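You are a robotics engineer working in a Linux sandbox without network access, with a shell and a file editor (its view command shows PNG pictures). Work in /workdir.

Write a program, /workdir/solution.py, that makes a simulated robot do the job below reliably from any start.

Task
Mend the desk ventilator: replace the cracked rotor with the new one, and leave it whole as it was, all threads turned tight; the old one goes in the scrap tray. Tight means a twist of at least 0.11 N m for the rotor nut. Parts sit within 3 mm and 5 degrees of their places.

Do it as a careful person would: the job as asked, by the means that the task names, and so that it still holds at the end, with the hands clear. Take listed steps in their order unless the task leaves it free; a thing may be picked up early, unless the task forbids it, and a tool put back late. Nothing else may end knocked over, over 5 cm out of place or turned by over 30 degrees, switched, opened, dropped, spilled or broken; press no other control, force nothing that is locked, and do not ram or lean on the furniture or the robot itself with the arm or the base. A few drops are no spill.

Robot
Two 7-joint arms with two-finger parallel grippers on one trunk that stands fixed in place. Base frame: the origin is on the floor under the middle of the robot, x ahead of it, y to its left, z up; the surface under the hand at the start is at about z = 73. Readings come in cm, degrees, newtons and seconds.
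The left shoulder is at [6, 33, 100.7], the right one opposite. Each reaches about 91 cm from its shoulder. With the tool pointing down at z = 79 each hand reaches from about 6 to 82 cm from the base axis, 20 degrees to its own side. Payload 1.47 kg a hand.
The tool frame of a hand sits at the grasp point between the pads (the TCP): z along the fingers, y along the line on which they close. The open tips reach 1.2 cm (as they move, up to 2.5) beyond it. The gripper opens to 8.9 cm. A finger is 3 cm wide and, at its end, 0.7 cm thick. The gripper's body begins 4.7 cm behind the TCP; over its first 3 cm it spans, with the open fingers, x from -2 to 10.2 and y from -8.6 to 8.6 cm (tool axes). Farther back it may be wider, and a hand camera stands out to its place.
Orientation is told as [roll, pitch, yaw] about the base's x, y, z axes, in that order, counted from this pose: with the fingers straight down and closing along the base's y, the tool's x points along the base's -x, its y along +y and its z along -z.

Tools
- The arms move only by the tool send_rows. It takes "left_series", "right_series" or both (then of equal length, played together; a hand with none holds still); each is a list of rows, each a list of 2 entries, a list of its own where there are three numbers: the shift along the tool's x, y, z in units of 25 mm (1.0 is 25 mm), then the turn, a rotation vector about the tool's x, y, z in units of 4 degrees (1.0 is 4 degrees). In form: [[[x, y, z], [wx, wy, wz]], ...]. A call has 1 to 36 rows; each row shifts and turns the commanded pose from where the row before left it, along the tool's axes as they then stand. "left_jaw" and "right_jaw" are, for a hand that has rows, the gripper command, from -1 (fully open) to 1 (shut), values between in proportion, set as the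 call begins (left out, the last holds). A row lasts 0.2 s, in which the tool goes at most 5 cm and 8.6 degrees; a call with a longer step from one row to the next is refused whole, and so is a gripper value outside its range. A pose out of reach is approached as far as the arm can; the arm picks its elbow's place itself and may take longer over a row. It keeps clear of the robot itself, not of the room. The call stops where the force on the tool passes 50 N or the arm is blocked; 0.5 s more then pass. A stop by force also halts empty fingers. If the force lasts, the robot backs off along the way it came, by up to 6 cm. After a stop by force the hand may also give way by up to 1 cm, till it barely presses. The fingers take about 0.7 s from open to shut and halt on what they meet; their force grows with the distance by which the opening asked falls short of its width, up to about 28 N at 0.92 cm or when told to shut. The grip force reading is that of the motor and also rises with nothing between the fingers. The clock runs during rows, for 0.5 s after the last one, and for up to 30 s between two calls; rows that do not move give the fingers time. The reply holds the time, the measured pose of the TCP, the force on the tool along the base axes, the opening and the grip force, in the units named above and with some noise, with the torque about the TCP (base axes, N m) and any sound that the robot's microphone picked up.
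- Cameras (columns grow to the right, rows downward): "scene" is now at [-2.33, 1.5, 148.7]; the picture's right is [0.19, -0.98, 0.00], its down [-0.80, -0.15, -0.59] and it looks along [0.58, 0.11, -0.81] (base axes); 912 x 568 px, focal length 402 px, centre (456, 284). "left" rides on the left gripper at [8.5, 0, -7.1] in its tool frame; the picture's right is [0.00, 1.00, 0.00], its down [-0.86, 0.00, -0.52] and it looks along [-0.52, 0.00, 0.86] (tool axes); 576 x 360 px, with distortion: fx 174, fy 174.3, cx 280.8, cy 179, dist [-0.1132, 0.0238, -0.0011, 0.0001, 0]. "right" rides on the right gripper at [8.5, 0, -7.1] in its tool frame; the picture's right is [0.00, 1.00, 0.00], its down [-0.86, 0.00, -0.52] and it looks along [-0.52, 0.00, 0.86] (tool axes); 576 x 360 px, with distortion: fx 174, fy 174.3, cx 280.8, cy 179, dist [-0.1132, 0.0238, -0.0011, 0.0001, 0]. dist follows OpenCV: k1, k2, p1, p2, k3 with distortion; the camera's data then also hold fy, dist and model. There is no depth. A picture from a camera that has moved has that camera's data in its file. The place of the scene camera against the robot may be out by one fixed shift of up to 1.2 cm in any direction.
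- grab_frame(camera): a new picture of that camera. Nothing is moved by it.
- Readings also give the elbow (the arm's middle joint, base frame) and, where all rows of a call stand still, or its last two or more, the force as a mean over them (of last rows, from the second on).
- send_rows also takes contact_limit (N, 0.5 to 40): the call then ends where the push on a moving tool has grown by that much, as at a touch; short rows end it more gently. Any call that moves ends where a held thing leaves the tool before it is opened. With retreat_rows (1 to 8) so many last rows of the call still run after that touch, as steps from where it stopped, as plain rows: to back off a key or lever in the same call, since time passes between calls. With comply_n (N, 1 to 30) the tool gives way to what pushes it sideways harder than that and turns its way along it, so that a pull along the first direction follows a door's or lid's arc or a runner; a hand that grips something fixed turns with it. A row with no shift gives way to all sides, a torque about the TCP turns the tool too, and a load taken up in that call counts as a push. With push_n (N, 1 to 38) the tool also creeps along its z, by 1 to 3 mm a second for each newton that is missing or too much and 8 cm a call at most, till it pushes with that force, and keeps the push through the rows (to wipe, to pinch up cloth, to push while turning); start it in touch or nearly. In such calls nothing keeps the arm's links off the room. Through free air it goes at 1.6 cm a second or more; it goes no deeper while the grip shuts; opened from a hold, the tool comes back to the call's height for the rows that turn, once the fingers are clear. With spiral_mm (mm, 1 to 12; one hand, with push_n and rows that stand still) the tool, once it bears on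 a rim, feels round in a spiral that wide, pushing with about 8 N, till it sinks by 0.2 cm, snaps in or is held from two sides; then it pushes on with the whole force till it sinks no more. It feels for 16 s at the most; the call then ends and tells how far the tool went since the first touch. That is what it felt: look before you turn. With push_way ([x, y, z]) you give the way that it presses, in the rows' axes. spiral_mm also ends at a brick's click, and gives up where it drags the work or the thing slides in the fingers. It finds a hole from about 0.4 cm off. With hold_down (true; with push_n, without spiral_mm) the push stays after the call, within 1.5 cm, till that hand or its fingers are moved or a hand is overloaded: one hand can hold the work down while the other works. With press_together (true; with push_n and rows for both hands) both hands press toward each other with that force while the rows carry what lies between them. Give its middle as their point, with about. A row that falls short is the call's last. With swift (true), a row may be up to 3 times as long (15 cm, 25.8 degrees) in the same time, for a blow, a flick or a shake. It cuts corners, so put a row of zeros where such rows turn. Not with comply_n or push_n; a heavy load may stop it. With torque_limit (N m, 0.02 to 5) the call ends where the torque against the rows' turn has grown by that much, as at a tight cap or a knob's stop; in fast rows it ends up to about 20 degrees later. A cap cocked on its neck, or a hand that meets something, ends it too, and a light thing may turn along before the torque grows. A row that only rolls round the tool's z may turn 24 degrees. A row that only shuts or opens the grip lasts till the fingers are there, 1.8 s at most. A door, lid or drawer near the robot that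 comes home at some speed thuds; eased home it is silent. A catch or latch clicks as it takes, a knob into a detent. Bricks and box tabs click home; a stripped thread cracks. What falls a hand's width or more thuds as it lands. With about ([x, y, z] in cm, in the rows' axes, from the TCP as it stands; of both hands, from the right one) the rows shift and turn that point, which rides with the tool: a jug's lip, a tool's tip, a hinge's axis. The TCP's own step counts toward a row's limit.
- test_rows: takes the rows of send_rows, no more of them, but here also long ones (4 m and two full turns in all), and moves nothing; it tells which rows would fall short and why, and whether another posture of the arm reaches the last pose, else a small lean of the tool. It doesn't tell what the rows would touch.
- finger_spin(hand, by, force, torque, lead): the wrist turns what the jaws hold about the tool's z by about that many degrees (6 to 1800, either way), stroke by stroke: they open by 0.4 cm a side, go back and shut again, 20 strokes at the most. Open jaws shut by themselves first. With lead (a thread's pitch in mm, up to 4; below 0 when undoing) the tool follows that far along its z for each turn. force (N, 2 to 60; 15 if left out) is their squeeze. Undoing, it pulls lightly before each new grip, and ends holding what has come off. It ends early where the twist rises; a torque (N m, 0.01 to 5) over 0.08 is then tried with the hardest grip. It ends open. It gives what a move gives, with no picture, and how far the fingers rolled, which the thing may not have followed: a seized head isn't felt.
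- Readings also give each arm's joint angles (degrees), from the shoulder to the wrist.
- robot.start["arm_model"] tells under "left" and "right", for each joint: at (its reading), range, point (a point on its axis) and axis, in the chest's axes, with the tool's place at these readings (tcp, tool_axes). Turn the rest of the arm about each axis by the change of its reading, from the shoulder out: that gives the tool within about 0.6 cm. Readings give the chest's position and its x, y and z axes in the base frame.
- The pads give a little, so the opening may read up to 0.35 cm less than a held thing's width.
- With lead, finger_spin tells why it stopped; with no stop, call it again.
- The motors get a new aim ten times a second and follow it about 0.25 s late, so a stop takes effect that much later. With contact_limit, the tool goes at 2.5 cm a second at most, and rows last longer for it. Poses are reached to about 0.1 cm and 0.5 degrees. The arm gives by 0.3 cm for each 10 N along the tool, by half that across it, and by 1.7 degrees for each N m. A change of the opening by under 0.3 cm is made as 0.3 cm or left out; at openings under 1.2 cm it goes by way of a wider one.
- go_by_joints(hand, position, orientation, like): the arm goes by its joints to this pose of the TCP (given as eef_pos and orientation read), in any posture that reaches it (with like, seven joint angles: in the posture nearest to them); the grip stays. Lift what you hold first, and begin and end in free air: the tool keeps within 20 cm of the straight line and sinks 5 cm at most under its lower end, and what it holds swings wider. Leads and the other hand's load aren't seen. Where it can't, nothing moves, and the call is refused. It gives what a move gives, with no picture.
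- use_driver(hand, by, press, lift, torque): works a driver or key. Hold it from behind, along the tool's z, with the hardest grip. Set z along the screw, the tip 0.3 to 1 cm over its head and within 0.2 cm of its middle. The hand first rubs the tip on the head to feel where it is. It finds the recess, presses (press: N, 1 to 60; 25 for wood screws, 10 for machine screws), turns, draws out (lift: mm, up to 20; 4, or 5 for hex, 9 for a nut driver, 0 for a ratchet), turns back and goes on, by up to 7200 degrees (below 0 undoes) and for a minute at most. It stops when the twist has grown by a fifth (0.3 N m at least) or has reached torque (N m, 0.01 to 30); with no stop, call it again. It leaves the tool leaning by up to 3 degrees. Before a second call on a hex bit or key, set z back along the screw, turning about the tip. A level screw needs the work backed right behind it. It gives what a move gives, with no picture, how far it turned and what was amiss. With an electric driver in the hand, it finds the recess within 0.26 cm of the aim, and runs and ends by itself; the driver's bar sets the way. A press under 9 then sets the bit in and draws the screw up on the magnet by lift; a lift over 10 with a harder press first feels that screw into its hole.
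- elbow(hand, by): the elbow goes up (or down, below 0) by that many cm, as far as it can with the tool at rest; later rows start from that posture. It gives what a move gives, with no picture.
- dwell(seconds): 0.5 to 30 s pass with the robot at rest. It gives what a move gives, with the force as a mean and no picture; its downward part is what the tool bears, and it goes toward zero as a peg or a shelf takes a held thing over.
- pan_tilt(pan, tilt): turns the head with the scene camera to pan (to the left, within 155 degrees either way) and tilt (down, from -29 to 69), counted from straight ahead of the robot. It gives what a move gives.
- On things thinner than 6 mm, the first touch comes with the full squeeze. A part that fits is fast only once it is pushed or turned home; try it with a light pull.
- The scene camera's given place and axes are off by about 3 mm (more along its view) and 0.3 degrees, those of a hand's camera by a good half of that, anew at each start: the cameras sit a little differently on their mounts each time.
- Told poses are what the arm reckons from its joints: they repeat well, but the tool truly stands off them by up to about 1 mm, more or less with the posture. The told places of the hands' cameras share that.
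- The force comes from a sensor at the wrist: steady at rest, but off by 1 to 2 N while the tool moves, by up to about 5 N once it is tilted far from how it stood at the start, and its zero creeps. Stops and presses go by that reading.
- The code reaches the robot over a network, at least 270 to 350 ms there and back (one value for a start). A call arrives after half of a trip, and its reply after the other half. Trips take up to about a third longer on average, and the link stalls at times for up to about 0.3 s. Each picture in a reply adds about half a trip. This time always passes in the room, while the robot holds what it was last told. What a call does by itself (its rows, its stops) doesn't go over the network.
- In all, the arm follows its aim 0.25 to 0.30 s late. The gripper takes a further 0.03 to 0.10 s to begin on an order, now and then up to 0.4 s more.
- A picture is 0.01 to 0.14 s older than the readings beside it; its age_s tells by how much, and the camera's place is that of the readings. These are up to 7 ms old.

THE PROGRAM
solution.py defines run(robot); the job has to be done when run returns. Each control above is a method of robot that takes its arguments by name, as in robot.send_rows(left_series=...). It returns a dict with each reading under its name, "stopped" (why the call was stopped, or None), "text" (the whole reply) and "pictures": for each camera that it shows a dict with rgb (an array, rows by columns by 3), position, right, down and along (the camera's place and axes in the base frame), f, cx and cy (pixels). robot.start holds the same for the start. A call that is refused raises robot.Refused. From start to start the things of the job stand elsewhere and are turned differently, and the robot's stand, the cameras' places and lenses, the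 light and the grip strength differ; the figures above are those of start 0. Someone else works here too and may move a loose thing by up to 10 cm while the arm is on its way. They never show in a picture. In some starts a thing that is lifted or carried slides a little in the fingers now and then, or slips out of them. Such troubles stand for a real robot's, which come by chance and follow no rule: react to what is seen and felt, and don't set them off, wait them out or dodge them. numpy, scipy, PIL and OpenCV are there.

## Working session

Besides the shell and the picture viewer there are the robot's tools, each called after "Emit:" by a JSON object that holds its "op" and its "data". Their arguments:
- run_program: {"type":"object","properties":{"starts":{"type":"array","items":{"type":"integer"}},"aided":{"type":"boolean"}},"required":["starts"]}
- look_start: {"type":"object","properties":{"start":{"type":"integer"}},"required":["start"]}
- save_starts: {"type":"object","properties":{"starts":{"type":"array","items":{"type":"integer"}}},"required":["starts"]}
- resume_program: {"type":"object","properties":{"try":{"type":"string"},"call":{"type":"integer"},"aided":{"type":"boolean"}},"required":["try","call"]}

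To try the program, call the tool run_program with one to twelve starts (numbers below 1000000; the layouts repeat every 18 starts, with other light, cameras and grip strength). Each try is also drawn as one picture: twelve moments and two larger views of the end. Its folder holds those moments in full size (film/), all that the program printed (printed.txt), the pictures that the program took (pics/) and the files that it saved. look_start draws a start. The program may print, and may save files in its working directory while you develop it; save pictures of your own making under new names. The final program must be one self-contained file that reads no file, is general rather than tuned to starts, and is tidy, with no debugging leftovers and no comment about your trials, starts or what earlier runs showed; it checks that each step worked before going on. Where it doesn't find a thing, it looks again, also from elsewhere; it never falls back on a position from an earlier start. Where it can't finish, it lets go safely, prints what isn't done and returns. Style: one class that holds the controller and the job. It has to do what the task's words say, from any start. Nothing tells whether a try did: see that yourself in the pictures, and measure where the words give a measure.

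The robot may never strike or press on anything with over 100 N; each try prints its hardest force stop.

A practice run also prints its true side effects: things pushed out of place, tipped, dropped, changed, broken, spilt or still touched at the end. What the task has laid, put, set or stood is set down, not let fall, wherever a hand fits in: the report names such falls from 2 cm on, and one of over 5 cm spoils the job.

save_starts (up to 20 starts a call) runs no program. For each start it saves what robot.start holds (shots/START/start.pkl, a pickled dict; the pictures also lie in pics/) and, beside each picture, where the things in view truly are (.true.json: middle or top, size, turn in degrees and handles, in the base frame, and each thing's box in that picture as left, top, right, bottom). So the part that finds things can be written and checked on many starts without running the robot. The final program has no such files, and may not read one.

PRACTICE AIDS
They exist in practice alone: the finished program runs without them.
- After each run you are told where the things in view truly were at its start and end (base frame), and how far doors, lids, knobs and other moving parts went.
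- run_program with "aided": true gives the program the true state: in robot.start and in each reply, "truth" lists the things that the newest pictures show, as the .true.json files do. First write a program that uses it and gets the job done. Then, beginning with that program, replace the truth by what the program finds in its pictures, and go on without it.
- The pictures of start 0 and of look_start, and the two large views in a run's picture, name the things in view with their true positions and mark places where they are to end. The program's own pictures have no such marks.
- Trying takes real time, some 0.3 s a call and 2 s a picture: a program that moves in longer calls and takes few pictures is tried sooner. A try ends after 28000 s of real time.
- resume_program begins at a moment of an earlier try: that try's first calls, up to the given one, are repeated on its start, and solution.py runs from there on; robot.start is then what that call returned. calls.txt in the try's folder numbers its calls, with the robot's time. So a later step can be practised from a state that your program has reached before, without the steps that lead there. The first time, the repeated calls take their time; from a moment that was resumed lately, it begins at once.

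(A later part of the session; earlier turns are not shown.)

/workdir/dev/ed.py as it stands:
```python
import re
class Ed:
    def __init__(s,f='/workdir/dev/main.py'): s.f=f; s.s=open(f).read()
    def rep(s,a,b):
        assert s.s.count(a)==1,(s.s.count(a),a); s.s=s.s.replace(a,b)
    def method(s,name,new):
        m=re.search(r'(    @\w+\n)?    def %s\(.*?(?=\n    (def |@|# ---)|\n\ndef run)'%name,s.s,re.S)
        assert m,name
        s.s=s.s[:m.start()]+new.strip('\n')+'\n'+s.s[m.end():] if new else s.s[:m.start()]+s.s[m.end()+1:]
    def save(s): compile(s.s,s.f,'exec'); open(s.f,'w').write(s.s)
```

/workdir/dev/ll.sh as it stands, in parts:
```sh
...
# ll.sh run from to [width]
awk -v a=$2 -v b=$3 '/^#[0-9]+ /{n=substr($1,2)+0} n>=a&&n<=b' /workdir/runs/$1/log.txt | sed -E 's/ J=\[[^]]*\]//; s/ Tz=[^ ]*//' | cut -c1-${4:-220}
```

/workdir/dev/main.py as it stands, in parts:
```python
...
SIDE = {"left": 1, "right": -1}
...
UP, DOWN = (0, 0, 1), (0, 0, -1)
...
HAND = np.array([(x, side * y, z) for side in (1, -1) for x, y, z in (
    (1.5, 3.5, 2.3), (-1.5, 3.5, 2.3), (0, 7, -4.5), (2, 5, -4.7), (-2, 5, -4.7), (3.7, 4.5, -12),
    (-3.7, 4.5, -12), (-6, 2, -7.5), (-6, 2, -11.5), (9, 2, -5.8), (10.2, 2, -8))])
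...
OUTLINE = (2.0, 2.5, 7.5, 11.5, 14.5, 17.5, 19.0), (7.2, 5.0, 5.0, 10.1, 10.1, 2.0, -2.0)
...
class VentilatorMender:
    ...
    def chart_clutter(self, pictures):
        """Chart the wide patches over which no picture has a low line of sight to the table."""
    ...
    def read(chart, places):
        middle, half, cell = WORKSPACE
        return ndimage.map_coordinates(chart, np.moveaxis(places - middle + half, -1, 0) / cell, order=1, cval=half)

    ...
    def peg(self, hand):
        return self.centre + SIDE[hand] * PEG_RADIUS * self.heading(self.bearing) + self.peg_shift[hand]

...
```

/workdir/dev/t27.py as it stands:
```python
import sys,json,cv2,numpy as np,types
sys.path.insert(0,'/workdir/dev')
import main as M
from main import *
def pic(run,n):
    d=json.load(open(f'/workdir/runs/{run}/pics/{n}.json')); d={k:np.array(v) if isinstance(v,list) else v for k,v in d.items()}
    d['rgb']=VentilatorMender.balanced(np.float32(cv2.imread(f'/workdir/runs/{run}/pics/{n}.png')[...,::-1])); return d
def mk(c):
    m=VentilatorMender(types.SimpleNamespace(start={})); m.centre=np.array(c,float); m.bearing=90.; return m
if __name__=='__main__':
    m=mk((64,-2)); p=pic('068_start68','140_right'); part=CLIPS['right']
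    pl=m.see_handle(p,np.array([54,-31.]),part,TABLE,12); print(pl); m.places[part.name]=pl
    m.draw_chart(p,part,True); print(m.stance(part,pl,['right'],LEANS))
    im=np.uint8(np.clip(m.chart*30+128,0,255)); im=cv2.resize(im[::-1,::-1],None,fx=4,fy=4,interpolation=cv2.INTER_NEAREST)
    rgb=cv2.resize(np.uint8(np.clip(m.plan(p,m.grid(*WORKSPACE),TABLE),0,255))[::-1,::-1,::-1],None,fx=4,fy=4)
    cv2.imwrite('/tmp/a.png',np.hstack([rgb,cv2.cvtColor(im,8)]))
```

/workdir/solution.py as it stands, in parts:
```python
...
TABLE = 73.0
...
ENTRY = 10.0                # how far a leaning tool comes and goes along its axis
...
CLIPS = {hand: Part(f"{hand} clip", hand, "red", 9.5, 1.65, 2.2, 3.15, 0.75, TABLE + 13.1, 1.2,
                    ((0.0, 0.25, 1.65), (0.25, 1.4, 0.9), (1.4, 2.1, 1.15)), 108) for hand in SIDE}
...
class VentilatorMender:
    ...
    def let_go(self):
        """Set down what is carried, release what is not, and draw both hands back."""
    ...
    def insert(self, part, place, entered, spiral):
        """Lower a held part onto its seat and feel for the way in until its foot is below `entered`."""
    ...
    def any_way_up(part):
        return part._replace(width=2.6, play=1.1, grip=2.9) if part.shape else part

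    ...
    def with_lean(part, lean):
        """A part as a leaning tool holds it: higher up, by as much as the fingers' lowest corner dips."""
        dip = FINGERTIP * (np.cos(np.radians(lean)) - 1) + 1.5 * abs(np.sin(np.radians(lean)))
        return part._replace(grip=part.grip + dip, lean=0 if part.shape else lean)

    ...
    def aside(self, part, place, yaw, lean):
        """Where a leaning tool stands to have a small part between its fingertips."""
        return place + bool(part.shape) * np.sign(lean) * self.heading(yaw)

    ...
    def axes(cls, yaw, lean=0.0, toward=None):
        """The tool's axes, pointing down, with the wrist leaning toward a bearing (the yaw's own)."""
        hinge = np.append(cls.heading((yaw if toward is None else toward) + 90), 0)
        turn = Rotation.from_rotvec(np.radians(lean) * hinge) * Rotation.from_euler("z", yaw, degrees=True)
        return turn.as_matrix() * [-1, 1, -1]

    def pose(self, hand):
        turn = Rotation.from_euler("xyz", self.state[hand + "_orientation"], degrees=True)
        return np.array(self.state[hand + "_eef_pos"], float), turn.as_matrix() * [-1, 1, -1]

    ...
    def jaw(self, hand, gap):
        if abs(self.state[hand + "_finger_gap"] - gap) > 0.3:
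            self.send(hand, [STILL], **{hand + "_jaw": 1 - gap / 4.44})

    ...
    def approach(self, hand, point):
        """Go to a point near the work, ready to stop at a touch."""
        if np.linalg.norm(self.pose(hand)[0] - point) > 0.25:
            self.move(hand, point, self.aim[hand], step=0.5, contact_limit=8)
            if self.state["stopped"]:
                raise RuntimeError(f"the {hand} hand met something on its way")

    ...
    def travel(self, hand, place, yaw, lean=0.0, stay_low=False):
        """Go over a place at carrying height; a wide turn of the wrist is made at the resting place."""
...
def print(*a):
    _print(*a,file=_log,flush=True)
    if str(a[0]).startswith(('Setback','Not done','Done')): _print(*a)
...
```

Emit:
{"op": "run_program", "data": {"starts": [0,1,2,3,4,5,6,7,13,14,15,16], "aided": true}}

```text
start 0: the program ran to its end; ended at 220 s after 90 calls; force stops 0; side effects: none; picture: runs/069_start0/film.png
truly, at the start (base frame, cm): new rotor middle [38.2, 9.9, 74.4], turned 17.0 degrees; front guard middle [59.0, -2.0, 87.9], turned -90.0 degrees; rotor nut middle [59.0, -2.0, 86.0], turned -90.0 degrees; guard clip middle [59.0, 8.8, 87.2], turned -90.0 degrees; guard clip middle [59.0, -12.8, 87.2], turned -90.0 degrees; cracked rotor middle [59.0, -2.6, 83.6], turned -90.0 degrees; scrap top [71.0, 25.2, 73.4], turned -70.0 degrees; herring can middle [53.7, -26.3, 77.8], turned -56.0 degrees; desk ventilator middle [59.0, -2.0, 80.1], turned -90.0 degrees
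truly, at the end (base frame, cm): new rotor middle [38.2, 9.9, 74.4], turned 17.0 degrees; front guard middle [58.9, -2.0, 87.9], turned -91.0 degrees; rotor nut middle [58.9, -2.0, 86.0], turned -91.0 degrees; guard clip middle [59.1, 8.8, 87.2], turned -91.0 degrees; guard clip middle [66.1, -16.9, 74.0], turned 53.0 degrees; cracked rotor middle [58.9, -2.6, 83.6], turned -91.0 degrees; scrap top [71.0, 25.2, 73.4], turned -70.0 degrees; tomato paste can middle [53.7, -34.6, 77.8], turned -73.0 degrees; herring can middle [53.7, -26.3, 77.8], turned -56.0 degrees; tomato paste can middle [62.0, -34.6, 77.8], turned -88.0 degrees; divider middle [64.0, -42.7, 78.2], turned -90.0 degrees; divider middle [64.0, -45.5, 78.2], turned -90.0 degrees; divider middle [64.0, -48.3, 78.2], turned -90.0 degrees; tomato paste can middle [62.0, -26.3, 77.8], turned -100.0 degrees; divider block middle [64.0, -45.5, 74.2], turned 0.0 degrees; card tray middle [62.0, -30.5, 74.7], turned -90.0 degrees
Setback-drop right clip call 59 from r=21.6 b=241 z=21.9 -> r=16.5 b=295 z=1.0 tilt 0
Setback in 'take the right clip off': the right clip is not in the fingers
Setback-test take the right clip off OK 
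Done.

start 1: the program ran to its end; ended at 387 s after 168 calls; force stops 0; side effects: none; picture: runs/069_start1/film.png
truly, at the start (base frame, cm): new rotor middle [37.4, 9.7, 74.4], turned -137.0 degrees; front guard middle [59.0, -2.0, 87.9], turned -90.0 degrees; rotor nut middle [59.0, -2.0, 86.0], turned -90.0 degrees; guard clip middle [59.0, 8.8, 87.2], turned -90.0 degrees; guard clip middle [59.0, -12.8, 87.2], turned -90.0 degrees; cracked rotor middle [59.0, -2.6, 83.6], turned -90.0 degrees; scrap top [69.0, 25.3, 73.4], turned -92.0 degrees; herring can middle [53.7, -26.3, 77.8], turned -56.0 degrees; desk ventilator middle [59.0, -2.0, 80.1], turned -90.0 degrees; tomato paste can middle [62.0, -26.3, 77.8], turned -100.0 degrees; tomato paste can middle [53.7, -34.6, 77.8], turned -73.0 degrees; tomato paste can middle [62.0, -34.6, 77.8], turned -88.0 degrees; card tray middle [62.0, -30.5, 74.7], turned -90.0 degrees; herring can middle [70.3, -26.3, 77.8], turned -140.0 degrees; herring can middle [70.3, -34.6, 77.8], turned -139.0 degrees; divider middle [64.0, -42.7, 78.2], turned -90.0 degrees
truly, at the end (base frame, cm): new rotor middle [37.4, 9.7, 74.4], turned -137.0 degrees; front guard middle [59.0, -2.0, 87.9], turned -90.0 degrees; rotor nut middle [59.0, -2.0, 86.0], turned -90.0 degrees; guard clip middle [59.1, 8.8, 87.2], turned -90.0 degrees; guard clip middle [39.1, -21.8, 74.0], turned -8.0 degrees; cracked rotor middle [59.0, -2.6, 83.6], turned -90.0 degrees; scrap top [69.0, 25.3, 73.4], turned -92.0 degrees; tomato paste can middle [53.7, -34.6, 77.8], turned -73.0 degrees; herring can middle [53.7, -26.3, 77.8], turned -56.0 degrees; tomato paste can middle [62.0, -34.6, 77.8], turned -88.0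 degrees; divider middle [64.0, -42.7, 78.2], turned -90.0 degrees; divider middle [64.0, -45.5, 78.2], turned -90.0 degrees; divider middle [64.0, -48.3, 78.2], turned -90.0 degrees; tomato paste can middle [62.0, -26.3, 77.8], turned -100.0 degrees; divider block middle [64.0, -45.5, 74.2], turned 0.0 degrees; card tray middle [62.0, -30.5, 74.7], turned -90.0 degrees
Setback-drop right clip call 61 from r=12.1 b=262 z=22.0 -> r=28.9 b=221 z=1.0 tilt 180
Setback in 'take the right clip off': the right clip is not in the fingers
Setback-test take the right clip off OK 
Done.

start 2: the program ran to its end; ended at 802 s after 359 calls; force stops 0; side effects: none; picture: runs/069_start2/film.png
truly, at the start (base frame, cm): new rotor middle [48.3, 21.4, 74.4], turned 82.0 degrees; front guard middle [59.0, -2.0, 87.9], turned -90.0 degrees; rotor nut middle [59.0, -2.0, 86.0], turned -90.0 degrees; guard clip middle [59.0, 8.8, 87.2], turned -90.0 degrees; guard clip middle [59.0, -12.8, 87.2], turned -90.0 degrees; cracked rotor middle [59.0, -2.6, 83.6], turned -90.0 degrees; scrap top [71.6, 23.5, 73.4], turned -79.0 degrees; herring can middle [53.7, -26.3, 77.8], turned -56.0 degrees; desk ventilator middle [59.0, -2.0, 80.1], turned -90.0 degrees; tomato paste can middle [53.7, -34.6, 77.8], turned -73.0 degrees; tomato paste can middle [62.0, -26.3, 77.8], turned -100.0 degrees
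truly, at the end (base frame, cm): new rotor middle [48.3, 21.4, 74.4], turned 82.0 degrees; front guard middle [59.0, -2.0, 87.9], turned -91.0 degrees; rotor nut middle [59.0, -2.0, 86.0], turned -91.0 degrees; guard clip middle [59.1, 8.8, 87.2], turned -91.0 degrees; guard clip middle [60.1, -12.8, 74.0], turned 79.0 degrees; cracked rotor middle [59.0, -2.6, 83.6], turned -91.0 degrees; scrap top [71.6, 23.5, 73.4], turned -79.0 degrees; tomato paste can middle [53.7, -34.6, 77.8], turned -73.0 degrees; herring can middle [53.8, -26.3, 77.8], turned -57.0 degrees; tomato paste can middle [62.0, -34.6, 77.8], turned -88.0 degrees; divider middle [64.0, -42.7, 78.2], turned -90.0 degrees; divider middle [64.0, -45.5, 78.2], turned -90.0 degrees; divider middle [64.0, -48.3, 78.2], turned -90.0 degrees; tomato paste can middle [62.1, -26.3, 77.8], turned -100.0 degrees; divider block middle [64.0, -45.5, 74.2], turned 0.0 degrees; card tray middle [62.1, -30.5, 74.7], turned -90.0 degrees
Setback-drop right clip call 57 from r=10.8 b=270 z=21.1 -> r=10.9 b=276 z=1.0 tilt 180
Setback in 'take the right clip off': the right clip is not in the fingers
Setback in 'take the right clip off': the right hand met something on its way
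Setback in 'take the right clip off': the right hand met something on its way
Setback in 'take the right clip off': the right hand met something on its way
Setback in 'take the right clip off': the right hand met something on its way
Setback in 'take the right clip off': the right hand met something on its way
Setback in 'take the right clip off': the right hand met something on its way
Setback in 'take the right clip off': the right hand does not reach its place
Setback-test take the right clip off FAILED 
Not done: take the right clip off; take the guard off; unscrew the nut; put the old rotor in the scrap tray; fit the new rotor; screw the nut on tight; fit the guard; fit the left clip; fit the right clip

start 3: the program ran to its end; ended at 353 s after 145 calls; force stops 0; side effects: none; picture: runs/069_start3/film.png
truly, at the start (base frame, cm): new rotor middle [52.4, 27.3, 74.4], turned 64.0 degrees; front guard middle [59.0, -2.0, 87.9], turned -90.0 degrees; rotor nut middle [59.0, -2.0, 86.0], turned -90.0 degrees; guard clip middle [59.0, 8.8, 87.2], turned -90.0 degrees; guard clip middle [59.0, -12.8, 87.2], turned -90.0 degrees; cracked rotor middle [59.0, -2.6, 83.6], turned -90.0 degrees; scrap top [79.3, 20.8, 73.4], turned -90.0 degrees; herring can middle [53.7, -26.3, 77.8], turned -56.0 degrees; desk ventilator middle [59.0, -2.0, 80.1], turned -90.0 degrees; tomato paste can middle [62.0, -26.3, 77.8], turned -100.0 degrees; tomato paste can middle [53.7, -34.6, 77.8], turned -73.0 degrees; tomato paste can middle [62.0, -34.6, 77.8], turned -88.0 degrees; card tray middle [62.0, -30.5, 74.7], turned -90.0 degrees; herring can middle [70.3, -26.3, 77.8], turned -140.0 degrees; herring can middle [70.3, -34.6, 77.8], turned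 -139.0 degrees; divider middle [64.0, -42.7, 78.2], turned -90.0 degrees
truly, at the end (base frame, cm): new rotor middle [52.4, 27.3, 74.4], turned 64.0 degrees; front guard middle [58.8, -1.9, 87.9], turned -90.0 degrees; rotor nut middle [58.9, -2.0, 86.0], turned -91.0 degrees; guard clip middle [59.1, 8.8, 87.2], turned -91.0 degrees; guard clip middle [40.2, -27.3, 74.0], turned 12.0 degrees; cracked rotor middle [58.9, -2.6, 83.6], turned -91.0 degrees; scrap top [79.3, 20.8, 73.4], turned -90.0 degrees; tomato paste can middle [53.7, -34.6, 77.8], turned -73.0 degrees; herring can middle [53.7, -26.3, 77.8], turned -56.0 degrees; tomato paste can middle [62.0, -34.6, 77.8], turned -88.0 degrees; divider middle [64.0, -42.7, 78.2], turned -90.0 degrees; divider middle [64.0, -45.5, 78.2], turned -90.0 degrees; divider middle [64.0, -48.3, 78.2], turned -90.0 degrees; tomato paste can middle [62.0, -26.3, 77.8], turned -100.0 degrees; divider block middle [64.0, -45.5, 74.2], turned 0.0 degrees; card tray middle [62.0, -30.5, 74.7], turned -90.0 degrees
Setback-drop right clip call 58 from r=16.2 b=250 z=21.9 -> r=17.3 b=235 z=1.3 tilt 110
Setback in 'take the right clip off': the right clip is not in the fingers
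Setback-test take the right clip off OK 
Done.

start 4: the program ran to its end; ended at 277 s after 115 calls; force stops 0; side effects: none; picture: runs/069_start4/film.png
truly, at the start (base frame, cm): new rotor middle [49.2, 34.8, 74.4], turned -109.0 degrees; front guard middle [59.0, 3.0, 87.9], turned -90.0 degrees; rotor nut middle [59.0, 3.0, 86.0], turned -90.0 degrees; guard clip middle [59.0, 13.8, 87.2], turned -90.0 degrees; guard clip middle [59.0, -7.8, 87.2], turned -90.0 degrees; cracked rotor middle [59.0, 2.4, 83.6], turned -90.0 degrees; scrap top [75.0, 29.5, 73.4], turned -77.0 degrees; herring can middle [53.7, -21.3, 77.8], turned -56.0 degrees; tomato paste can middle [53.7, -29.6, 77.8], turned -73.0 degrees; desk ventilator middle [59.0, 3.0, 80.1], turned -90.0 degrees; tomato paste can middle [62.0, -21.3, 77.8], turned -100.0 degrees; tomato paste can middle [62.0, -29.6, 77.8], turned -88.0 degrees; card tray middle [62.0, -25.5, 74.7], turned -90.0 degrees
truly, at the end (base frame, cm): new rotor middle [49.2, 34.8, 74.4], turned -109.0 degrees; front guard middle [59.0, 3.2, 87.9], turned -90.0 degrees; rotor nut middle [59.0, 3.0, 86.0], turned -90.0 degrees; guard clip middle [59.0, 13.8, 87.2], turned -90.0 degrees; guard clip middle [40.0, -24.4, 74.0], turned -94.0 degrees; cracked rotor middle [59.0, 2.4, 83.6], turned -90.0 degrees; scrap top [75.0, 29.5, 73.4], turned -77.0 degrees; tomato paste can middle [53.7, -29.6, 77.8], turned -73.0 degrees; divider middle [64.0, -43.3, 78.2], turned -90.0 degrees; divider middle [64.0, -40.5, 78.2], turned -90.0 degrees; divider middle [64.0, -37.7, 78.2], turned -90.0 degrees; tomato paste can middle [62.0, -29.6, 77.8], turned -88.0 degrees; herring can middle [53.7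, -21.3, 77.8], turned -56.0 degrees; desk ventilator middle [59.0, 3.0, 80.1], turned -90.0 degrees; divider block middle [64.0, -40.5, 74.2], turned 0.0 degrees; tomato paste can middle [62.0, -21.3, 77.8], turned -100.0 degrees
Setback-drop right clip call 59 from r=14.5 b=255 z=22.0 -> r=14.3 b=262 z=1.0 tilt 0
Setback in 'take the right clip off': the right clip is not in the fingers
Setback-test take the right clip off OK 
Done.

start 5: the program ran to its end; ended at 405 s after 181 calls; force stops 0; side effects: none; picture: runs/069_start5/film.png
truly, at the start (base frame, cm): new rotor middle [45.0, 24.8, 74.4], turned 135.0 degrees; front guard middle [59.0, -2.0, 87.9], turned -90.0 degrees; rotor nut middle [59.0, -2.0, 86.0], turned -90.0 degrees; guard clip middle [59.0, 8.8, 87.2], turned -90.0 degrees; guard clip middle [59.0, -12.8, 87.2], turned -90.0 degrees; cracked rotor middle [59.0, -2.6, 83.6], turned -90.0 degrees; scrap top [70.4, 24.4, 73.4], turned -96.0 degrees; desk ventilator middle [59.0, -2.0, 80.1], turned -90.0 degrees; herring can middle [53.7, -26.4, 77.8], turned -56.0 degrees; tomato paste can middle [53.7, -34.7, 77.8], turned -73.0 degrees; scrap tray middle [70.4, 24.4, 74.4], turned -96.0 degrees; tomato paste can middle [62.0, -26.3, 77.8], turned -100.0 degrees
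truly, at the end (base frame, cm): new rotor middle [45.0, 24.8, 74.4], turned 135.0 degrees; front guard middle [58.9, -2.0, 87.9], turned -91.0 degrees; rotor nut middle [58.9, -2.0, 86.0], turned -91.0 degrees; guard clip middle [59.1, 8.8, 87.2], turned -91.0 degrees; guard clip middle [39.8, -21.1, 74.0], turned -137.0 degrees; cracked rotor middle [58.9, -2.6, 83.6], turned -91.0 degrees; scrap top [70.4, 24.4, 73.4], turned -96.0 degrees; tomato paste can middle [53.7, -34.7, 77.8], turned -73.0 degrees; herring can middle [53.7, -26.4, 77.8], turned -56.0 degrees; tomato paste can middle [62.0, -34.7, 77.8], turned -88.0 degrees; divider middle [64.0, -42.7, 78.2], turned -90.0 degrees; divider middle [64.0, -45.5, 78.2], turned -90.0 degrees; divider middle [64.0, -48.3, 78.2], turned -90.0 degrees; tomato paste can middle [62.0, -26.3, 77.8], turned -100.0 degrees; divider block middle [64.0, -45.5, 74.2], turned 0.0 degrees; card tray middle [62.0, -30.5, 74.7], turned -90.0 degrees
Setback-drop right clip call 60 from r=22.8 b=240 z=21.9 -> r=20.9 b=232 z=1.3 tilt 110
Setback in 'take the right clip off': the right clip is not in the fingers
Setback-test take the right clip off OK 
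Done.

start 6: the program ran to its end; ended at 213 s after 85 calls; force stops 0; side effects: none; picture: runs/069_start6/film.png
truly, at the start (base frame, cm): new rotor middle [42.9, 29.5, 74.4], turned 46.0 degrees; front guard middle [64.0, 3.0, 87.9], turned -90.0 degrees; rotor nut middle [64.0, 3.0, 86.0], turned -90.0 degrees; guard clip middle [64.0, 13.8, 87.2], turned -90.0 degrees; guard clip middle [64.0, -7.8, 87.2], turned -90.0 degrees; cracked rotor middle [64.0, 2.4, 83.6], turned -90.0 degrees; scrap top [75.8, 31.8, 73.4], turned -89.0 degrees; herring can middle [58.7, -21.4, 77.8], turned -56.0 degrees; desk ventilator middle [64.0, 3.0, 80.1], turned -90.0 degrees; tomato paste can middle [58.7, -29.7, 77.8], turned -73.0 degrees; tomato paste can middle [67.0, -21.3, 77.8], turned -100.0 degrees
truly, at the end (base frame, cm): new rotor middle [42.9, 29.5, 74.4], turned 46.0 degrees; front guard middle [64.0, 3.0, 87.9], turned -90.0 degrees; rotor nut middle [64.0, 3.0, 86.0], turned -90.0 degrees; guard clip middle [64.0, 13.8, 87.2], turned -90.0 degrees; guard clip middle [47.8, -12.1, 74.0], turned -90.0 degrees; cracked rotor middle [64.0, 2.4, 83.6], turned -90.0 degrees; scrap top [75.8, 31.8, 73.4], turned -89.0 degrees; tomato paste can middle [58.7, -29.7, 77.8], turned -73.0 degrees; herring can middle [58.7, -21.4, 77.8], turned -56.0 degrees; divider middle [69.0, -43.3, 78.2], turned -90.0 degrees; divider middle [69.0, -40.5, 78.2], turned -90.0 degrees; tomato paste can middle [67.0, -29.7, 77.8], turned -88.0 degrees; divider middle [69.0, -37.7, 78.2], turned -90.0 degrees; desk ventilator middle [64.0, 3.0, 80.1], turned -90.0 degrees; divider block middle [69.0, -40.5, 74.2], turned 0.0 degrees; tomato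 paste can middle [67.0, -21.3, 77.8], turned -100.0 degrees
Setback-drop right clip call 56 from r=16.0 b=251 z=21.9 -> r=22.2 b=223 z=1.0 tilt 0
Setback in 'take the right clip off': the right clip is not in the fingers
Setback-test take the right clip off OK 
Done.

start 7: the program ran to its end; ended at 432 s after 178 calls; force stops 0; side effects: none; picture: runs/069_start7/film.png
truly, at the start (base frame, cm): new rotor middle [41.8, 26.5, 74.4], turned 166.0 degrees; front guard middle [64.0, 8.0, 87.9], turned -90.0 degrees; rotor nut middle [64.0, 8.0, 86.0], turned -90.0 degrees; guard clip middle [64.0, 18.8, 87.2], turned -90.0 degrees; guard clip middle [64.0, -2.8, 87.2], turned -90.0 degrees; cracked rotor middle [64.0, 7.4, 83.6], turned -90.0 degrees; scrap top [79.7, 33.5, 73.4], turned -100.0 degrees; herring can middle [58.7, -16.3, 77.8], turned -56.0 degrees; tomato paste can middle [58.7, -24.6, 77.8], turned -73.0 degrees; desk ventilator middle [64.0, 8.0, 80.1], turned -90.0 degrees; tomato paste can middle [67.0, -16.3, 77.8], turned -100.0 degrees; tomato paste can middle [67.0, -24.6, 77.8], turned -88.0 degrees
truly, at the end (base frame, cm): new rotor middle [41.8, 26.5, 74.4], turned 166.0 degrees; front guard middle [64.0, 8.0, 87.9], turned -90.0 degrees; rotor nut middle [64.0, 8.0, 86.0], turned -90.0 degrees; guard clip middle [64.0, 18.8, 87.2], turned -90.0 degrees; guard clip middle [44.4, -19.4, 74.0], turned 34.0 degrees; cracked rotor middle [64.0, 7.4, 83.6], turned -90.0 degrees; scrap top [79.7, 33.5, 73.4], turned -100.0 degrees; tomato paste can middle [58.7, -24.6, 77.8], turned -73.0 degrees; desk ventilator middle [64.0, 8.0, 80.1], turned -90.0 degrees; divider middle [69.0, -38.3, 78.2], turned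 -90.0 degrees; divider middle [69.0, -35.5, 78.2], turned -90.0 degrees; divider middle [69.0, -32.7, 78.2], turned -90.0 degrees; tomato paste can middle [67.0, -24.6, 77.8], turned -88.0 degrees; divider block middle [69.0, -35.5, 74.2], turned 0.0 degrees; herring can middle [58.7, -16.3, 77.8], turned -56.0 degrees; tomato paste can middle [67.0, -16.3, 77.8], turned -100.0 degrees
Setback-drop right clip call 60 from r=15.3 b=253 z=22.0 -> r=15.8 b=248 z=1.3 tilt 110
Setback in 'take the right clip off': the right clip is not in the fingers
Setback-test take the right clip off OK 
Done.

start 13: the program ran to its end; ended at 455 s after 188 calls; force stops 0; side effects: none; picture: runs/069_start13/film.png
truly, at the start (base frame, cm): new rotor middle [57.9, 25.9, 74.4], turned -1.0 degrees; front guard middle [59.0, 3.0, 87.9], turned -90.0 degrees; rotor nut middle [59.0, 3.0, 86.0], turned -90.0 degrees; guard clip middle [59.0, 13.8, 87.2], turned -90.0 degrees; guard clip middle [59.0, -7.8, 87.2], turned -90.0 degrees; cracked rotor middle [59.0, 2.4, 83.6], turned -90.0 degrees; scrap top [76.5, 28.3, 73.4], turned -87.0 degrees; desk ventilator middle [59.0, 3.0, 80.1], turned -90.0 degrees; herring can middle [53.7, -21.4, 77.8], turned -56.0 degrees
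truly, at the end (base frame, cm): new rotor middle [57.9, 25.9, 74.4], turned -1.0 degrees; front guard middle [59.0, 3.0, 87.9], turned -90.0 degrees; rotor nut middle [59.0, 3.0, 86.0], turned -90.0 degrees; guard clip middle [59.0, 13.8, 87.2], turned -90.0 degrees; guard clip middle [38.7, -20.0, 74.0], turned -96.0 degrees; cracked rotor middle [59.0, 2.4, 83.6], turned -90.0 degrees; scrap top [76.5, 28.3, 73.4], turned -87.0 degrees; tomato paste can middle [53.7, -29.7, 77.8], turned -73.0 degrees; divider middle [64.0, -40.5, 78.2], turned -90.0 degrees; divider middle [64.0, -43.3, 78.2], turned -90.0 degrees; divider middle [64.0, -37.7, 78.2], turned -90.0 degrees; tomato paste can middle [62.0, -29.7, 77.8], turned -88.0 degrees; herring can middle [53.7, -21.4, 77.8], turned -56.0 degrees; divider block middle [64.0, -40.5, 74.2], turned 0.0 degrees; desk ventilator middle [59.0, 3.0, 80.1], turned -90.0 degrees; tomato paste can middle [62.0, -21.3, 77.8], turned -100.0 degrees
Setback-drop right clip call 59 from r=26.9 b=238 z=22.1 -> r=27.7 b=244 z=1.3 tilt 110
Setback in 'take the right clip off': the right clip is not in the fingers
Setback-test take the right clip off OK 
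Done.

start 14: the program ran to its end; ended at 391 s after 169 calls; force stops 0; side effects: none; picture: runs/069_start14/film.png
truly, at the start (base frame, cm): new rotor middle [53.9, 22.8, 74.4], turned -104.0 degrees; front guard middle [64.0, -2.0, 87.9], turned -90.0 degrees; rotor nut middle [64.0, -2.0, 86.0], turned -90.0 degrees; guard clip middle [64.0, 8.8, 87.2], turned -90.0 degrees; guard clip middle [64.0, -12.8, 87.2], turned -90.0 degrees; cracked rotor middle [64.0, -2.6, 83.6], turned -90.0 degrees; scrap top [81.3, 22.7, 73.4], turned -84.0 degrees; herring can middle [58.7, -26.3, 77.8], turned -56.0 degrees; desk ventilator middle [64.0, -2.0, 80.1], turned -90.0 degrees; tomato paste can middle [58.7, -34.6, 77.8], turned -73.0 degrees
truly, at the end (base frame, cm): new rotor middle [53.9, 22.8, 74.4], turned -104.0 degrees; front guard middle [63.9, -2.0, 87.9], turned -91.0 degrees; rotor nut middle [63.9, -2.0, 86.0], turned -91.0 degrees; guard clip middle [64.1, 8.8, 87.2], turned -91.0 degrees; guard clip middle [43.3, -30.7, 74.0], turned -72.0 degrees; cracked rotor middle [63.9, -2.6, 83.6], turned -91.0 degrees; scrap top [81.3, 22.7, 73.4], turned -84.0 degrees; tomato paste can middle [58.7, -34.6, 77.8], turned -73.0 degrees; herring can middle [58.7, -26.3, 77.8], turned -56.0 degrees; tomato paste can middle [67.0, -34.6, 77.8], turned -88.0 degrees; divider middle [69.0, -42.7, 78.2], turned -90.0 degrees; divider middle [69.0, -45.5, 78.2], turned -90.0 degrees; divider middle [69.0, -48.3, 78.2], turned -90.0 degrees; tomato paste can middle [67.0, -26.3, 77.8], turned -100.0 degrees; divider block middle [69.0, -45.5, 74.2], turned 0.0 degrees; card tray middle [67.0, -30.5, 74.7], turned -90.0 degrees
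Setback-drop right clip call 62 from r=12.2 b=263 z=22.0 -> r=18.4 b=245 z=1.0 tilt 180
Setback in 'take the right clip off': the right clip is not in the fingers
Setback-test take the right clip off OK 
Done.

start 15: the program ran to its end; ended at 233 s after 88 calls; force stops 0; side effects: none; picture: runs/069_start15/film.png
truly, at the start (base frame, cm): new rotor middle [44.1, 31.6, 74.4], turned 14.0 degrees; front guard middle [64.0, 3.0, 87.9], turned -90.0 degrees; rotor nut middle [64.0, 3.0, 86.0], turned -90.0 degrees; guard clip middle [64.0, 13.8, 87.2], turned -90.0 degrees; guard clip middle [64.0, -7.8, 87.2], turned -90.0 degrees; cracked rotor middle [64.0, 2.4, 83.6], turned -90.0 degrees; scrap top [88.3, 20.9, 73.4], turned -106.0 degrees; herring can middle [58.7, -21.4, 77.8], turned -56.0 degrees; desk ventilator middle [64.0, 3.0, 80.1], turned -90.0 degrees; tomato paste can middle [58.7, -29.7, 77.8], turned -73.0 degrees; tomato paste can middle [67.0, -21.3, 77.8], turned -100.0 degrees
truly, at the end (base frame, cm): new rotor middle [44.1, 31.6, 74.4], turned 14.0 degrees; front guard middle [64.0, 3.0, 87.9], turned -90.0 degrees; rotor nut middle [64.0, 3.0, 86.0], turned -90.0 degrees; guard clip middle [64.0, 13.8, 87.2], turned -90.0 degrees; guard clip middle [52.3, -15.9, 74.0], turned -98.0 degrees; cracked rotor middle [64.0, 2.4, 83.6], turned -90.0 degrees; scrap top [88.3, 20.9, 73.4], turned -106.0 degrees; tomato paste can middle [58.7, -29.7, 77.8], turned -73.0 degrees; herring can middle [58.7, -21.4, 77.8], turned -56.0 degrees; divider middle [69.0, -43.3, 78.2], turned -90.0 degrees; divider middle [69.0, -40.5, 78.2], turned -90.0 degrees; tomato paste can middle [67.0, -29.7, 77.8], turned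 -88.0 degrees; divider middle [69.0, -37.7, 78.2], turned -90.0 degrees; desk ventilator middle [64.0, 3.0, 80.1], turned -90.0 degrees; divider block middle [69.0, -40.5, 74.2], turned 0.0 degrees; tomato paste can middle [67.0, -21.3, 77.8], turned -100.0 degrees
Setback-drop right clip call 57 from r=22.9 b=242 z=22.1 -> r=22.2 b=238 z=1.0 tilt 0
Setback in 'take the right clip off': the right clip is not in the fingers
Setback-test take the right clip off OK 
Done.

start 16: the program ran to its end; ended at 213 s after 92 calls; force stops 0; side effects: none; picture: runs/069_start16/film.png
truly, at the start (base frame, cm): new rotor middle [38.7, 17.5, 74.4], turned 100.0 degrees; front guard middle [59.0, -2.0, 87.9], turned -90.0 degrees; rotor nut middle [59.0, -2.0, 86.0], turned -90.0 degrees; guard clip middle [59.0, 8.8, 87.2], turned -90.0 degrees; guard clip middle [59.0, -12.8, 87.2], turned -90.0 degrees; cracked rotor middle [59.0, -2.6, 83.6], turned -90.0 degrees; scrap top [74.3, 26.2, 73.4], turned -124.0 degrees; herring can middle [53.7, -26.4, 77.8], turned -56.0 degrees; desk ventilator middle [59.0, -2.0, 80.1], turned -90.0 degrees; tomato paste can middle [62.0, -26.3, 77.8], turned -100.0 degrees; tomato paste can middle [53.7, -34.7, 77.8], turned -73.0 degrees; tomato paste can middle [62.0, -34.7, 77.8], turned -88.0 degrees; card tray middle [62.0, -30.5, 74.7], turned -90.0 degrees; herring can middle [70.3, -26.3, 77.8], turned -140.0 degrees; herring can middle [70.3, -34.6, 77.8], turned -139.0 degrees; divider middle [64.0, -42.7, 78.2], turned -90.0 degrees
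truly, at the end (base frame, cm): new rotor middle [38.7, 17.5, 74.4], turned 100.0 degrees; front guard middle [58.8, -1.9, 87.9], turned -91.0 degrees; rotor nut middle [58.9, -2.0, 86.0], turned -91.0 degrees; guard clip middle [59.1, 8.8, 87.2], turned -91.0 degrees; guard clip middle [46.4, -18.6, 74.0], turned -96.0 degrees; cracked rotor middle [58.9, -2.7, 83.6], turned -91.0 degrees; scrap top [74.3, 26.2, 73.4], turned -124.0 degrees; tomato paste can middle [53.7, -34.7, 77.8], turned -73.0 degrees; herring can middle [53.7, -26.4, 77.8], turned -56.0 degrees; tomato paste can middle [62.0, -34.7, 77.8], turned -88.0 degrees; divider middle [64.0, -42.7, 78.2], turned -90.0 degrees; divider middle [64.0, -45.5, 78.2], turned -90.0 degrees; divider middle [64.0, -48.3, 78.2], turned -90.0 degrees; tomato paste can middle [62.0, -26.3, 77.8], turned -100.0 degrees; divider block middle [64.0, -45.5, 74.2], turned 0.0 degrees; card tray middle [62.0, -30.5, 74.7], turned -90.0 degrees
Setback-drop right clip call 63 from r=20.6 b=242 z=22.0 -> r=20.8 b=233 z=1.0 tilt 0
Setback in 'take the right clip off': the right clip is not in the fingers
Setback-test take the right clip off OK 
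Done.
```

```bash
cd /workdir && grep -n -B2 "Setback in\|FIND" runs/069_start2/log.txt | grep -v "PIC\|look_from\|^--" | sed -E 's/ J=\[[^]]*\]//; s/ Tz=[^ ]*//; s/take_clip_off>put_aside>make_ready>//; s/attempt>//g' | cut -c1-190; grep "PIC.*look_from" runs/069_start2/log.txt | cut -c1-30 | tr '\n' ' '
```

```text
60-      CLIP [60.1, -12.8, 74.0] 180
61-Setback-drop right clip call 57 from r=10.8 b=270 z=21.1 -> r=10.9 b=276 z=1.0 tilt 180
62:Setback in 'take the right clip off': the right clip is not in the fingers
103:      FIND right clip right -315 -45 [ 60.46 -12.15] 73.0 [0 0 1] true ([60.1, -12.8, 74.0], 180)
107-#101 229.1 fetch>collect>grip>jaw r  p=[54.82,-17.61,83.3] o=[0.1,-45.0,45.0] F=[-0.1,0.1,0.4] gap=5.24 E=-31 
108-#102 233.1 fetch>collect>grip>settle>approach r  p=[58.16,-14.49,78.47] o=[0.2,-44.8,44.9] F=[-0.5,0.6,1.4] gap=5.24 E=-30 ['TOUCH']
109:Setback in 'take the right clip off': the right hand met something on its way
147:      FIND right clip right -315 -45 [ 60.46 -12.13] 73.0 [0 0 1] true ([60.1, -12.8, 74.0], 180)
151-#143 319.9 fetch>collect>grip>jaw r  p=[54.71,-17.78,83.46] o=[0.1,-44.8,44.9] F=[0.1,0.0,0.6] gap=5.24 E=-33 
152-#144 324.2 fetch>collect>grip>settle>approach r  p=[58.12,-14.28,78.37] o=[0.1,-44.3,44.5] F=[-0.3,0.4,2.0] gap=5.24 E=-32 ['TOUCH']
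153:Setback in 'take the right clip off': the right hand met something on its way
191:      FIND right clip right -315 -45 [ 60.48 -12.13] 73.0 [0 0 1] true ([60.1, -12.8, 74.0], 180)
195-#185 412.5 fetch>collect>grip>jaw r  p=[54.77,-17.76,83.39] o=[0.3,-45.0,44.8] F=[0.1,0.0,0.4] gap=5.24 E=-35 
196-#186 416.8 fetch>collect>grip>settle>approach r  p=[58.24,-14.48,78.43] o=[0.2,-44.4,44.5] F=[-0.2,0.3,2.2] gap=5.24 E=-35 ['TOUCH']
197:Setback in 'take the right clip off': the right hand met something on its way
235:      FIND right clip right -315 -45 [ 60.47 -12.16] 73.0 [0 0 1] true ([60.1, -12.8, 74.0], 180)
239-#227 504.4 fetch>collect>grip>jaw r  p=[54.93,-17.87,83.33] o=[-0.4,-45.0,45.0] F=[0.0,0.2,0.5] gap=5.24 E=-32 
240-#228 508.5 fetch>collect>grip>settle>approach r  p=[58.26,-14.4,78.43] o=[-0.4,-44.6,45.0] F=[-0.3,0.7,2.2] gap=5.24 E=-30 ['TOUCH']
241:Setback in 'take the right clip off': the right hand met something on its way
279:      FIND right clip right -315 -45 [ 60.47 -12.15] 73.0 [0 0 1] true ([60.1, -12.8, 74.0], 180)
283-#269 598.1 fetch>collect>grip>jaw r  p=[54.63,-17.95,83.29] o=[0.0,-44.7,44.8] F=[0.2,-0.2,0.4] gap=5.24 E=-33 
284-#270 602.4 fetch>collect>grip>settle>approach r  p=[58.2,-14.32,78.41] o=[-0.3,-44.4,44.8] F=[-0.1,0.0,2.6] gap=5.24 E=-32 ['TOUCH']
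285:Setback in 'take the right clip off': the right hand met something on its way
323:      FIND right clip right -315 -45 [ 60.47 -12.12] 73.0 [0 0 1] true ([60.1, -12.8, 74.0], 180)
327-#311 690.9 fetch>collect>grip>jaw r  p=[54.68,-17.97,83.31] o=[-0.5,-44.5,45.8] F=[0.3,0.0,0.4] gap=5.24 E=-35 
328-#312 695.2 fetch>collect>grip>settle>approach r  p=[58.25,-14.41,78.42] o=[0.2,-44.4,44.5] F=[0.1,0.2,1.7] gap=5.24 E=-35 ['TOUCH']
329:Setback in 'take the right clip off': the right hand met something on its way
367:      FIND right clip right -210 -45 [ 60.46 -12.16] 73.0 [0 0 1] true ([60.1, -12.8, 74.0], 180)
373-#355 787.9 fetch>collect>grip>jaw r  p=[62.09,-21.99,97.35] o=[-0.2,-34.8,149.9] F=[0.4,-0.2,0.6] gap=5.24 E=-32 
374-#356 794.9 fetch>collect>grip>settle>approach r  p=[62.39,-16.18,83.84] o=[-0.4,-41.7,150.2] F=[0.5,-0.1,0.4] gap=5.24 E=-31 ['right hand out of reach,approached as far as the arm can: r
375:Setback in 'take the right clip off': the right hand does not reach its place
#97 PIC 21 right take_clip_off #139 PIC 31 right take_clip_of #181 PIC 41 right take_clip_of #223 PIC 51 right take_clip_of #265 PIC 61 right take_clip_of #307 PIC 71 right take_clip_of #349 PIC 81 right take_clip_of 
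```

```bash
cd /workdir && python - <<'E'
import sys; sys.path.insert(0,'dev')
from ed import Ed
e=Ed()
e.rep('''            lack += sum(abs(np.prod(np.diag(axes.T @ missed))) ** 10 for spot, missed in self.misses
                        if np.linalg.norm(spot - point) < ENTRY + 3.0)
''','''            lack += (1 + lack) * sum(abs(np.prod(np.diag(axes.T @ missed))) ** 10 for spot, missed in self.misses
                                     if np.linalg.norm(spot - point) < ENTRY + 3.0)
''')
e.save()
E
grep -n "PIC 11 \|PIC 12 \|PIC 10 " runs/069_start2/log.txt | cut -c1-100; python dev/mkres.py 069_start2:11:2:3; cat >> solution.py <<'E'
class Probe(Resumed):
    def take_clip_off(s,hand):
        part=CLIPS['right']; place=np.array([60.2,-12.7])
        for h,yaw,lean in (('right',-330,-45),('right',-345,-45),('right',-15,-45),('right',0,-45),('right',-315,-35),('right',-330,-35),('right',-210,-35),('right',-195,-35),('right',-165,35),('right',-165,45)):
            p=s.with_lean(s.any_way_up(part),lean); pt=np.append(s.aside(p,place,yaw,lean),TABLE+p.grip); ax=s.axes(yaw,lean); entry=pt-ENTRY*ax[:,2]
            try:
                s.travel(h,entry[:2],yaw,lean); s.jaw(h,5.25); s.approach(h,entry); s.approach(h,pt-0.3*ax[:,2]); r='free'
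            except (RuntimeError,s.robot.Refused) as t: r=str(t)[:40]
            print('Setback-probe',yaw,lean,r,'short by',round(np.linalg.norm(s.pose(h)[0]-pt),1),s.state[h+'_force'],s.state[h+'_wrist_torque'])
            s.let_go()
Main=Probe
E
```

```text
39:#37 PIC 10 left take_clip_off>survey>measure
48:#46 PIC 11 right take_clip_off>sight>measure
59:#57 PIC 12 right take_clip_off>take>rise>shift>move
069_start2 ['#46'] 113.0
```

```bash
cd /workdir && tail -14 solution.py | sed -n '/^class Probe/,$p' > dev/probe.py; python dev/mkres.py 069_start2:12:2:3; cat dev/probe.py >> solution.py; tail -13 solution.py | head -4
```

```text
069_start2 ['#57'] 131.8
        super().run()
Main=Resumed
class Probe(Resumed):
    def take_clip_off(s,hand):
```

Emit:
{"op": "resume_program", "data": {"try": "069_start2", "call": 57, "aided": true}}

```text
start 2: the program ran to its end; ended at 378 s after 75 calls; force stops 0; side effects: none; picture: runs/070_start2/film.png
truly, at the start (base frame, cm): new rotor middle [48.3, 21.4, 74.4], turned 82.0 degrees; front guard middle [59.0, -2.0, 87.9], turned -90.0 degrees; rotor nut middle [59.0, -2.0, 86.0], turned -90.0 degrees; guard clip middle [59.0, 8.8, 87.2], turned -90.0 degrees; guard clip middle [59.0, -12.8, 87.2], turned -90.0 degrees; cracked rotor middle [59.0, -2.6, 83.6], turned -90.0 degrees; scrap top [71.6, 23.5, 73.4], turned -79.0 degrees; herring can middle [53.7, -26.3, 77.8], turned -56.0 degrees; desk ventilator middle [59.0, -2.0, 80.1], turned -90.0 degrees; tomato paste can middle [53.7, -34.6, 77.8], turned -73.0 degrees; tomato paste can middle [62.0, -26.3, 77.8], turned -100.0 degrees
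truly, at the end (base frame, cm): new rotor middle [48.3, 21.4, 74.4], turned 82.0 degrees; front guard middle [58.9, -2.1, 87.9], turned -93.0 degrees; rotor nut middle [58.9, -2.3, 86.0], turned -92.0 degrees; guard clip middle [59.3, 8.5, 87.2], turned -92.0 degrees; guard clip middle [60.1, -12.8, 74.0], turned 79.0 degrees; cracked rotor middle [58.8, -2.8, 83.6], turned -93.0 degrees; scrap top [71.6, 23.5, 73.4], turned -79.0 degrees; tomato paste can middle [53.7, -34.6, 77.8], turned -73.0 degrees; herring can middle [53.7, -26.3, 77.8], turned -56.0 degrees; tomato paste can middle [62.0, -34.6, 77.8], turned -88.0 degrees; divider middle [64.0, -42.7, 78.2], turned -90.0 degrees; divider middle [64.0, -45.5, 78.2], turned -90.0 degrees; divider middle [64.0, -48.3, 78.2], turned -90.0 degrees; tomato paste can middle [62.0, -26.3, 77.8], turned -100.0 degrees; divider block middle [64.0, -45.5, 74.2], turned 0.0 degrees; card tray middle [62.0, -30.5, 74.7], turned -90.0 degrees
Setback in clearing the left hand: stopped in row 2 (left hand): the held thing left the tool; the commanded pose is now the measured one
Setback-probe -330 -45 free short by 0.3 [0.0, 0.0, 0.5] [0.02, 0.07, 0.01]
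Setback-probe -345 -45 free short by 0.3 [-0.1, 0.0, 0.6] [0.01, 0.1, 0.0]
Setback-probe -15 -45 the right hand met something on its way short by 14.6 [-1.1, -1.3, 2.1] [0.06, 0.04, -0.01]
Setback-probe 0 -45 the right hand met something on its way short by 14.3 [-1.6, -0.5, 2.8] [0.08, 0.15, 0.04]
Setback-probe -315 -35 the right hand met something on its way short by 0.8 [-0.1, -0.2, 1.1] [0.02, 0.06, -0.01]
Setback-probe -330 -35 the right hand met something on its way short by 0.8 [-0.1, 0.2, 0.5] [-0.01, 0.04, -0.01]
Setback-probe -210 -35 free short by 0.3 [-0.1, -0.3, 0.3] [0.04, -0.04, -0.01]
Setback-probe -195 -35 the right hand met something on its way short by 7.6 [1.3, -1.2, 0.3] [0.04, 0.03, -0.03]
Setback-probe -165 35 the right hand met something on its way short by 12.8 [0.0, -1.1, 0.8] [0.0, 0.06, -0.01]
Setback-probe -165 45 the right hand met something on its way short by 5.6 [-0.4, -0.1, -0.4] [-0.01, 0.03, 0.0]
Done.
```

```bash
cd /workdir/dev && cat > t31.py <<'E'
from t27 import *
m=mk((59,-2)); m.chart_clutter([pic('068_start73',n) for n in ('020_left','027_left','034_right','040_right','072_scene')])
part=CLIPS['right']; place=np.array([60.2,-12.7])
for yaw,lean,short in ((-330,-45,0),(-345,-45,0),(-315,-45,3.6),(-315,-35,.8),(-330,-35,.8),(-210,-35,0),(-195,-35,7.6),(-165,45,5.6),(-165,35,10),(0,-45,10),(-15,-45,10)):
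    p=m.with_lean(m.any_way_up(part),lean); pt=np.append(m.aside(p,place,yaw,lean),TABLE+p.grip); ax=m.axes(yaw,lean)
    back=np.arange(short or 0.3,17,0.5)[:,None,None]
    sw=pt+HAND@ax.T-np.minimum(back,10)*ax[:,2]+np.maximum(back-10,0)*UP
    spots,h=sw[...,:2],sw[...,2]-TABLE
    lug=np.min([np.linalg.norm(spots-m.peg(s),axis=-1) for s in SIDE],axis=0)+8.1; r=np.linalg.norm(spots-m.centre,axis=-1)
    out=f'{yaw} {lean} stop {short}:'
    for name,v in (('rim',np.interp(h,*OUTLINE)-r),('lug',np.interp(h,*OUTLINE)-lug),('clut',np.minimum(-m.read(m.clutter,spots),9.2-h))):
        i,j=np.unravel_index(v.argmax(),v.shape); out+=f'\n     {name} {v.max():.1f} pt {HAND[j].tolist()} back {back[i,0,0]:.1f} at {(sw[i,j]-(59,-2,73)).round(1).tolist()}'
    print(out)
E
python t31.py; grep "TOUCH" ../runs/070_start2/log.txt | sed -E 's/ J=\[[^]]*\]//' | cut -c1-150
```

```text
-330 -45 stop 0:
     rim -0.2 pt [-6.0, 2.0, -7.5] back 0.3 at [-1.8, -10.1, 13.0]
     lug 0.1 pt [-6.0, 2.0, -7.5] back 0.3 at [-1.8, -10.1, 13.0]
     clut 1.1 pt [-1.5, 3.5, 2.3] back 0.3 at [0.7, -6.9, 2.9]
-345 -45 stop 0:
     rim 0.6 pt [-6.0, 2.0, -7.5] back 0.3 at [-1.5, -9.4, 13.0]
     lug -0.1 pt [-6.0, 2.0, -7.5] back 0.3 at [-1.5, -9.4, 13.0]
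     clut 1.0 pt [-1.5, 3.5, 2.3] back 0.8 at [1.4, -7.0, 3.2]
-315 -45 stop 3.6:
     rim -3.0 pt [-1.5, 3.5, 2.3] back 12.1 at [-5.1, -12.0, 11.8]
     lug -3.2 pt [-1.5, 3.5, 2.3] back 12.1 at [-5.1, -12.0, 11.8]
     clut 0.2 pt [2.0, -5.0, -4.7] back 5.1 at [-1.9, -20.8, 8.7]
-315 -35 stop 0.8:
     rim 0.2 pt [-6.0, 2.0, -7.5] back 0.8 at [-0.8, -9.9, 13.5]
     lug 0.8 pt [-6.0, 2.0, -7.5] back 0.8 at [-0.8, -9.9, 13.5]
     clut 0.8 pt [9.0, -2.0, -5.8] back 2.3 at [-6.6, -21.3, 4.8]
-330 -35 stop 0.8:
     rim 0.7 pt [-6.0, 2.0, -7.5] back 0.8 at [-0.5, -9.4, 13.5]
     lug 0.5 pt [-6.0, 2.0, -7.5] back 1.3 at [-0.8, -9.5, 14.0]
     clut 0.9 pt [-1.5, 3.5, 2.3] back 0.8 at [0.4, -7.1, 2.9]
-210 -35 stop 0:
     rim 0.5 pt [-6.0, -2.0, -7.5] back 0.3 at [2.7, -9.2, 13.1]
     lug -0.0 pt [-6.0, 2.0, -7.5] back 0.3 at [0.7, -12.7, 13.1]
     clut 0.9 pt [-1.5, -3.5, 2.3] back 0.3 at [1.8, -7.0, 2.5]
-195 -35 stop 7.6:
     rim -0.3 pt [-1.5, -3.5, 2.3] back 11.1 at [6.2, -8.4, 11.6]
     lug -4.2 pt [-1.5, 3.5, 2.3] back 11.1 at [4.3, -15.2, 11.6]
     clut -0.0 pt [9.0, -2.0, -5.8] back 7.6 at [17.2, -12.9, 9.1]
-165 45 stop 5.6:
     rim 0.1 pt [1.5, -3.5, 2.3] back 12.1 at [-4.9, -8.7, 11.8]
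     lug -3.3 pt [1.5, -3.5, 2.3] back 12.1 at [-4.9, -8.7, 11.8]
     clut -0.6 pt [1.5, -3.5, 2.3] back 5.6 at [-1.9, -7.9, 6.6]
-165 35 stop 10:
     rim 0.9 pt [1.5, -3.5, 2.3] back 11.5 at [-3.8, -8.4, 12.0]
     lug -2.5 pt [1.5, -3.5, 2.3] back 11.5 at [-3.8, -8.4, 12.0]
     clut -1.8 pt [1.5, -3.5, 2.3] back 10.0 at [-3.8, -8.4, 10.5]
0 -45 stop 10:
     rim 1.8 pt [-1.5, 3.5, 2.3] back 12.0 at [-4.2, -7.2, 11.7]
     lug -3.4 pt [-1.5, -3.5, 2.3] back 12.0 at [-4.2, -14.2, 11.7]
     clut -1.0 pt [-1.5, 3.5, 2.3] back 10.0 at [-4.2, -7.2, 9.7]
-15 -45 stop 10:
     rim 3.4 pt [-1.5, 3.5, 2.3] back 12.0 at [-3.1, -5.9, 11.7]
     lug -3.3 pt [-1.5, -3.5, 2.3] back 12.0 at [-4.9, -12.7, 11.7]
     clut 0.3 pt [1.5, 3.5, 2.3] back 10.0 at [-5.1, -5.4, 7.6]
#26 215.6 take_clip_off>approach r  p=[52.41,-10.56,88.97] o=[0.4,-45.2,-15.2] F=[-1.1,-1.3,2.1] Tz=-0.01 gap=5.24 E=-30 ['TOUCH']
#31 230.5 take_clip_off>approach r  p=[52.21,-12.7,88.74] o=[0.2,-45.4,0.1] F=[-1.6,-0.5,2.8] Tz=0.04 gap=5.24 E=-32 ['TOUCH']
#38 258.3 take_clip_off>approach r  p=[59.33,-13.72,76.99] o=[0.0,-35.2,44.8] F=[-0.1,-0.2,1.1] Tz=-0.01 gap=5.24 E=-29 ['TOUCH']
#45 282.4 take_clip_off>approach r  p=[59.09,-13.57,76.99] o=[0.0,-35.1,30.1] F=[-0.1,0.2,0.5] Tz=-0.01 gap=5.24 E=-26 ['TOUCH']
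#60 333.0 take_clip_off>approach r  p=[61.84,-15.25,83.49] o=[-0.5,-32.8,164.2] F=[1.3,-1.2,0.3] Tz=-0.03 gap=5.24 E=-30 ['TOUCH']
#65 348.3 take_clip_off>approach r  p=[53.82,-14.69,87.76] o=[-0.2,35.3,-164.9] F=[0.0,-1.1,0.8] Tz=-0.01 gap=5.2 E=-33 ['TOUCH']
#71 367.8 take_clip_off>approach r  p=[55.36,-13.9,80.21] o=[-0.1,44.9,-164.8] F=[-0.4,-0.1,-0.4] Tz=0.0 gap=5.24 E=-18 ['TOUCH']
```

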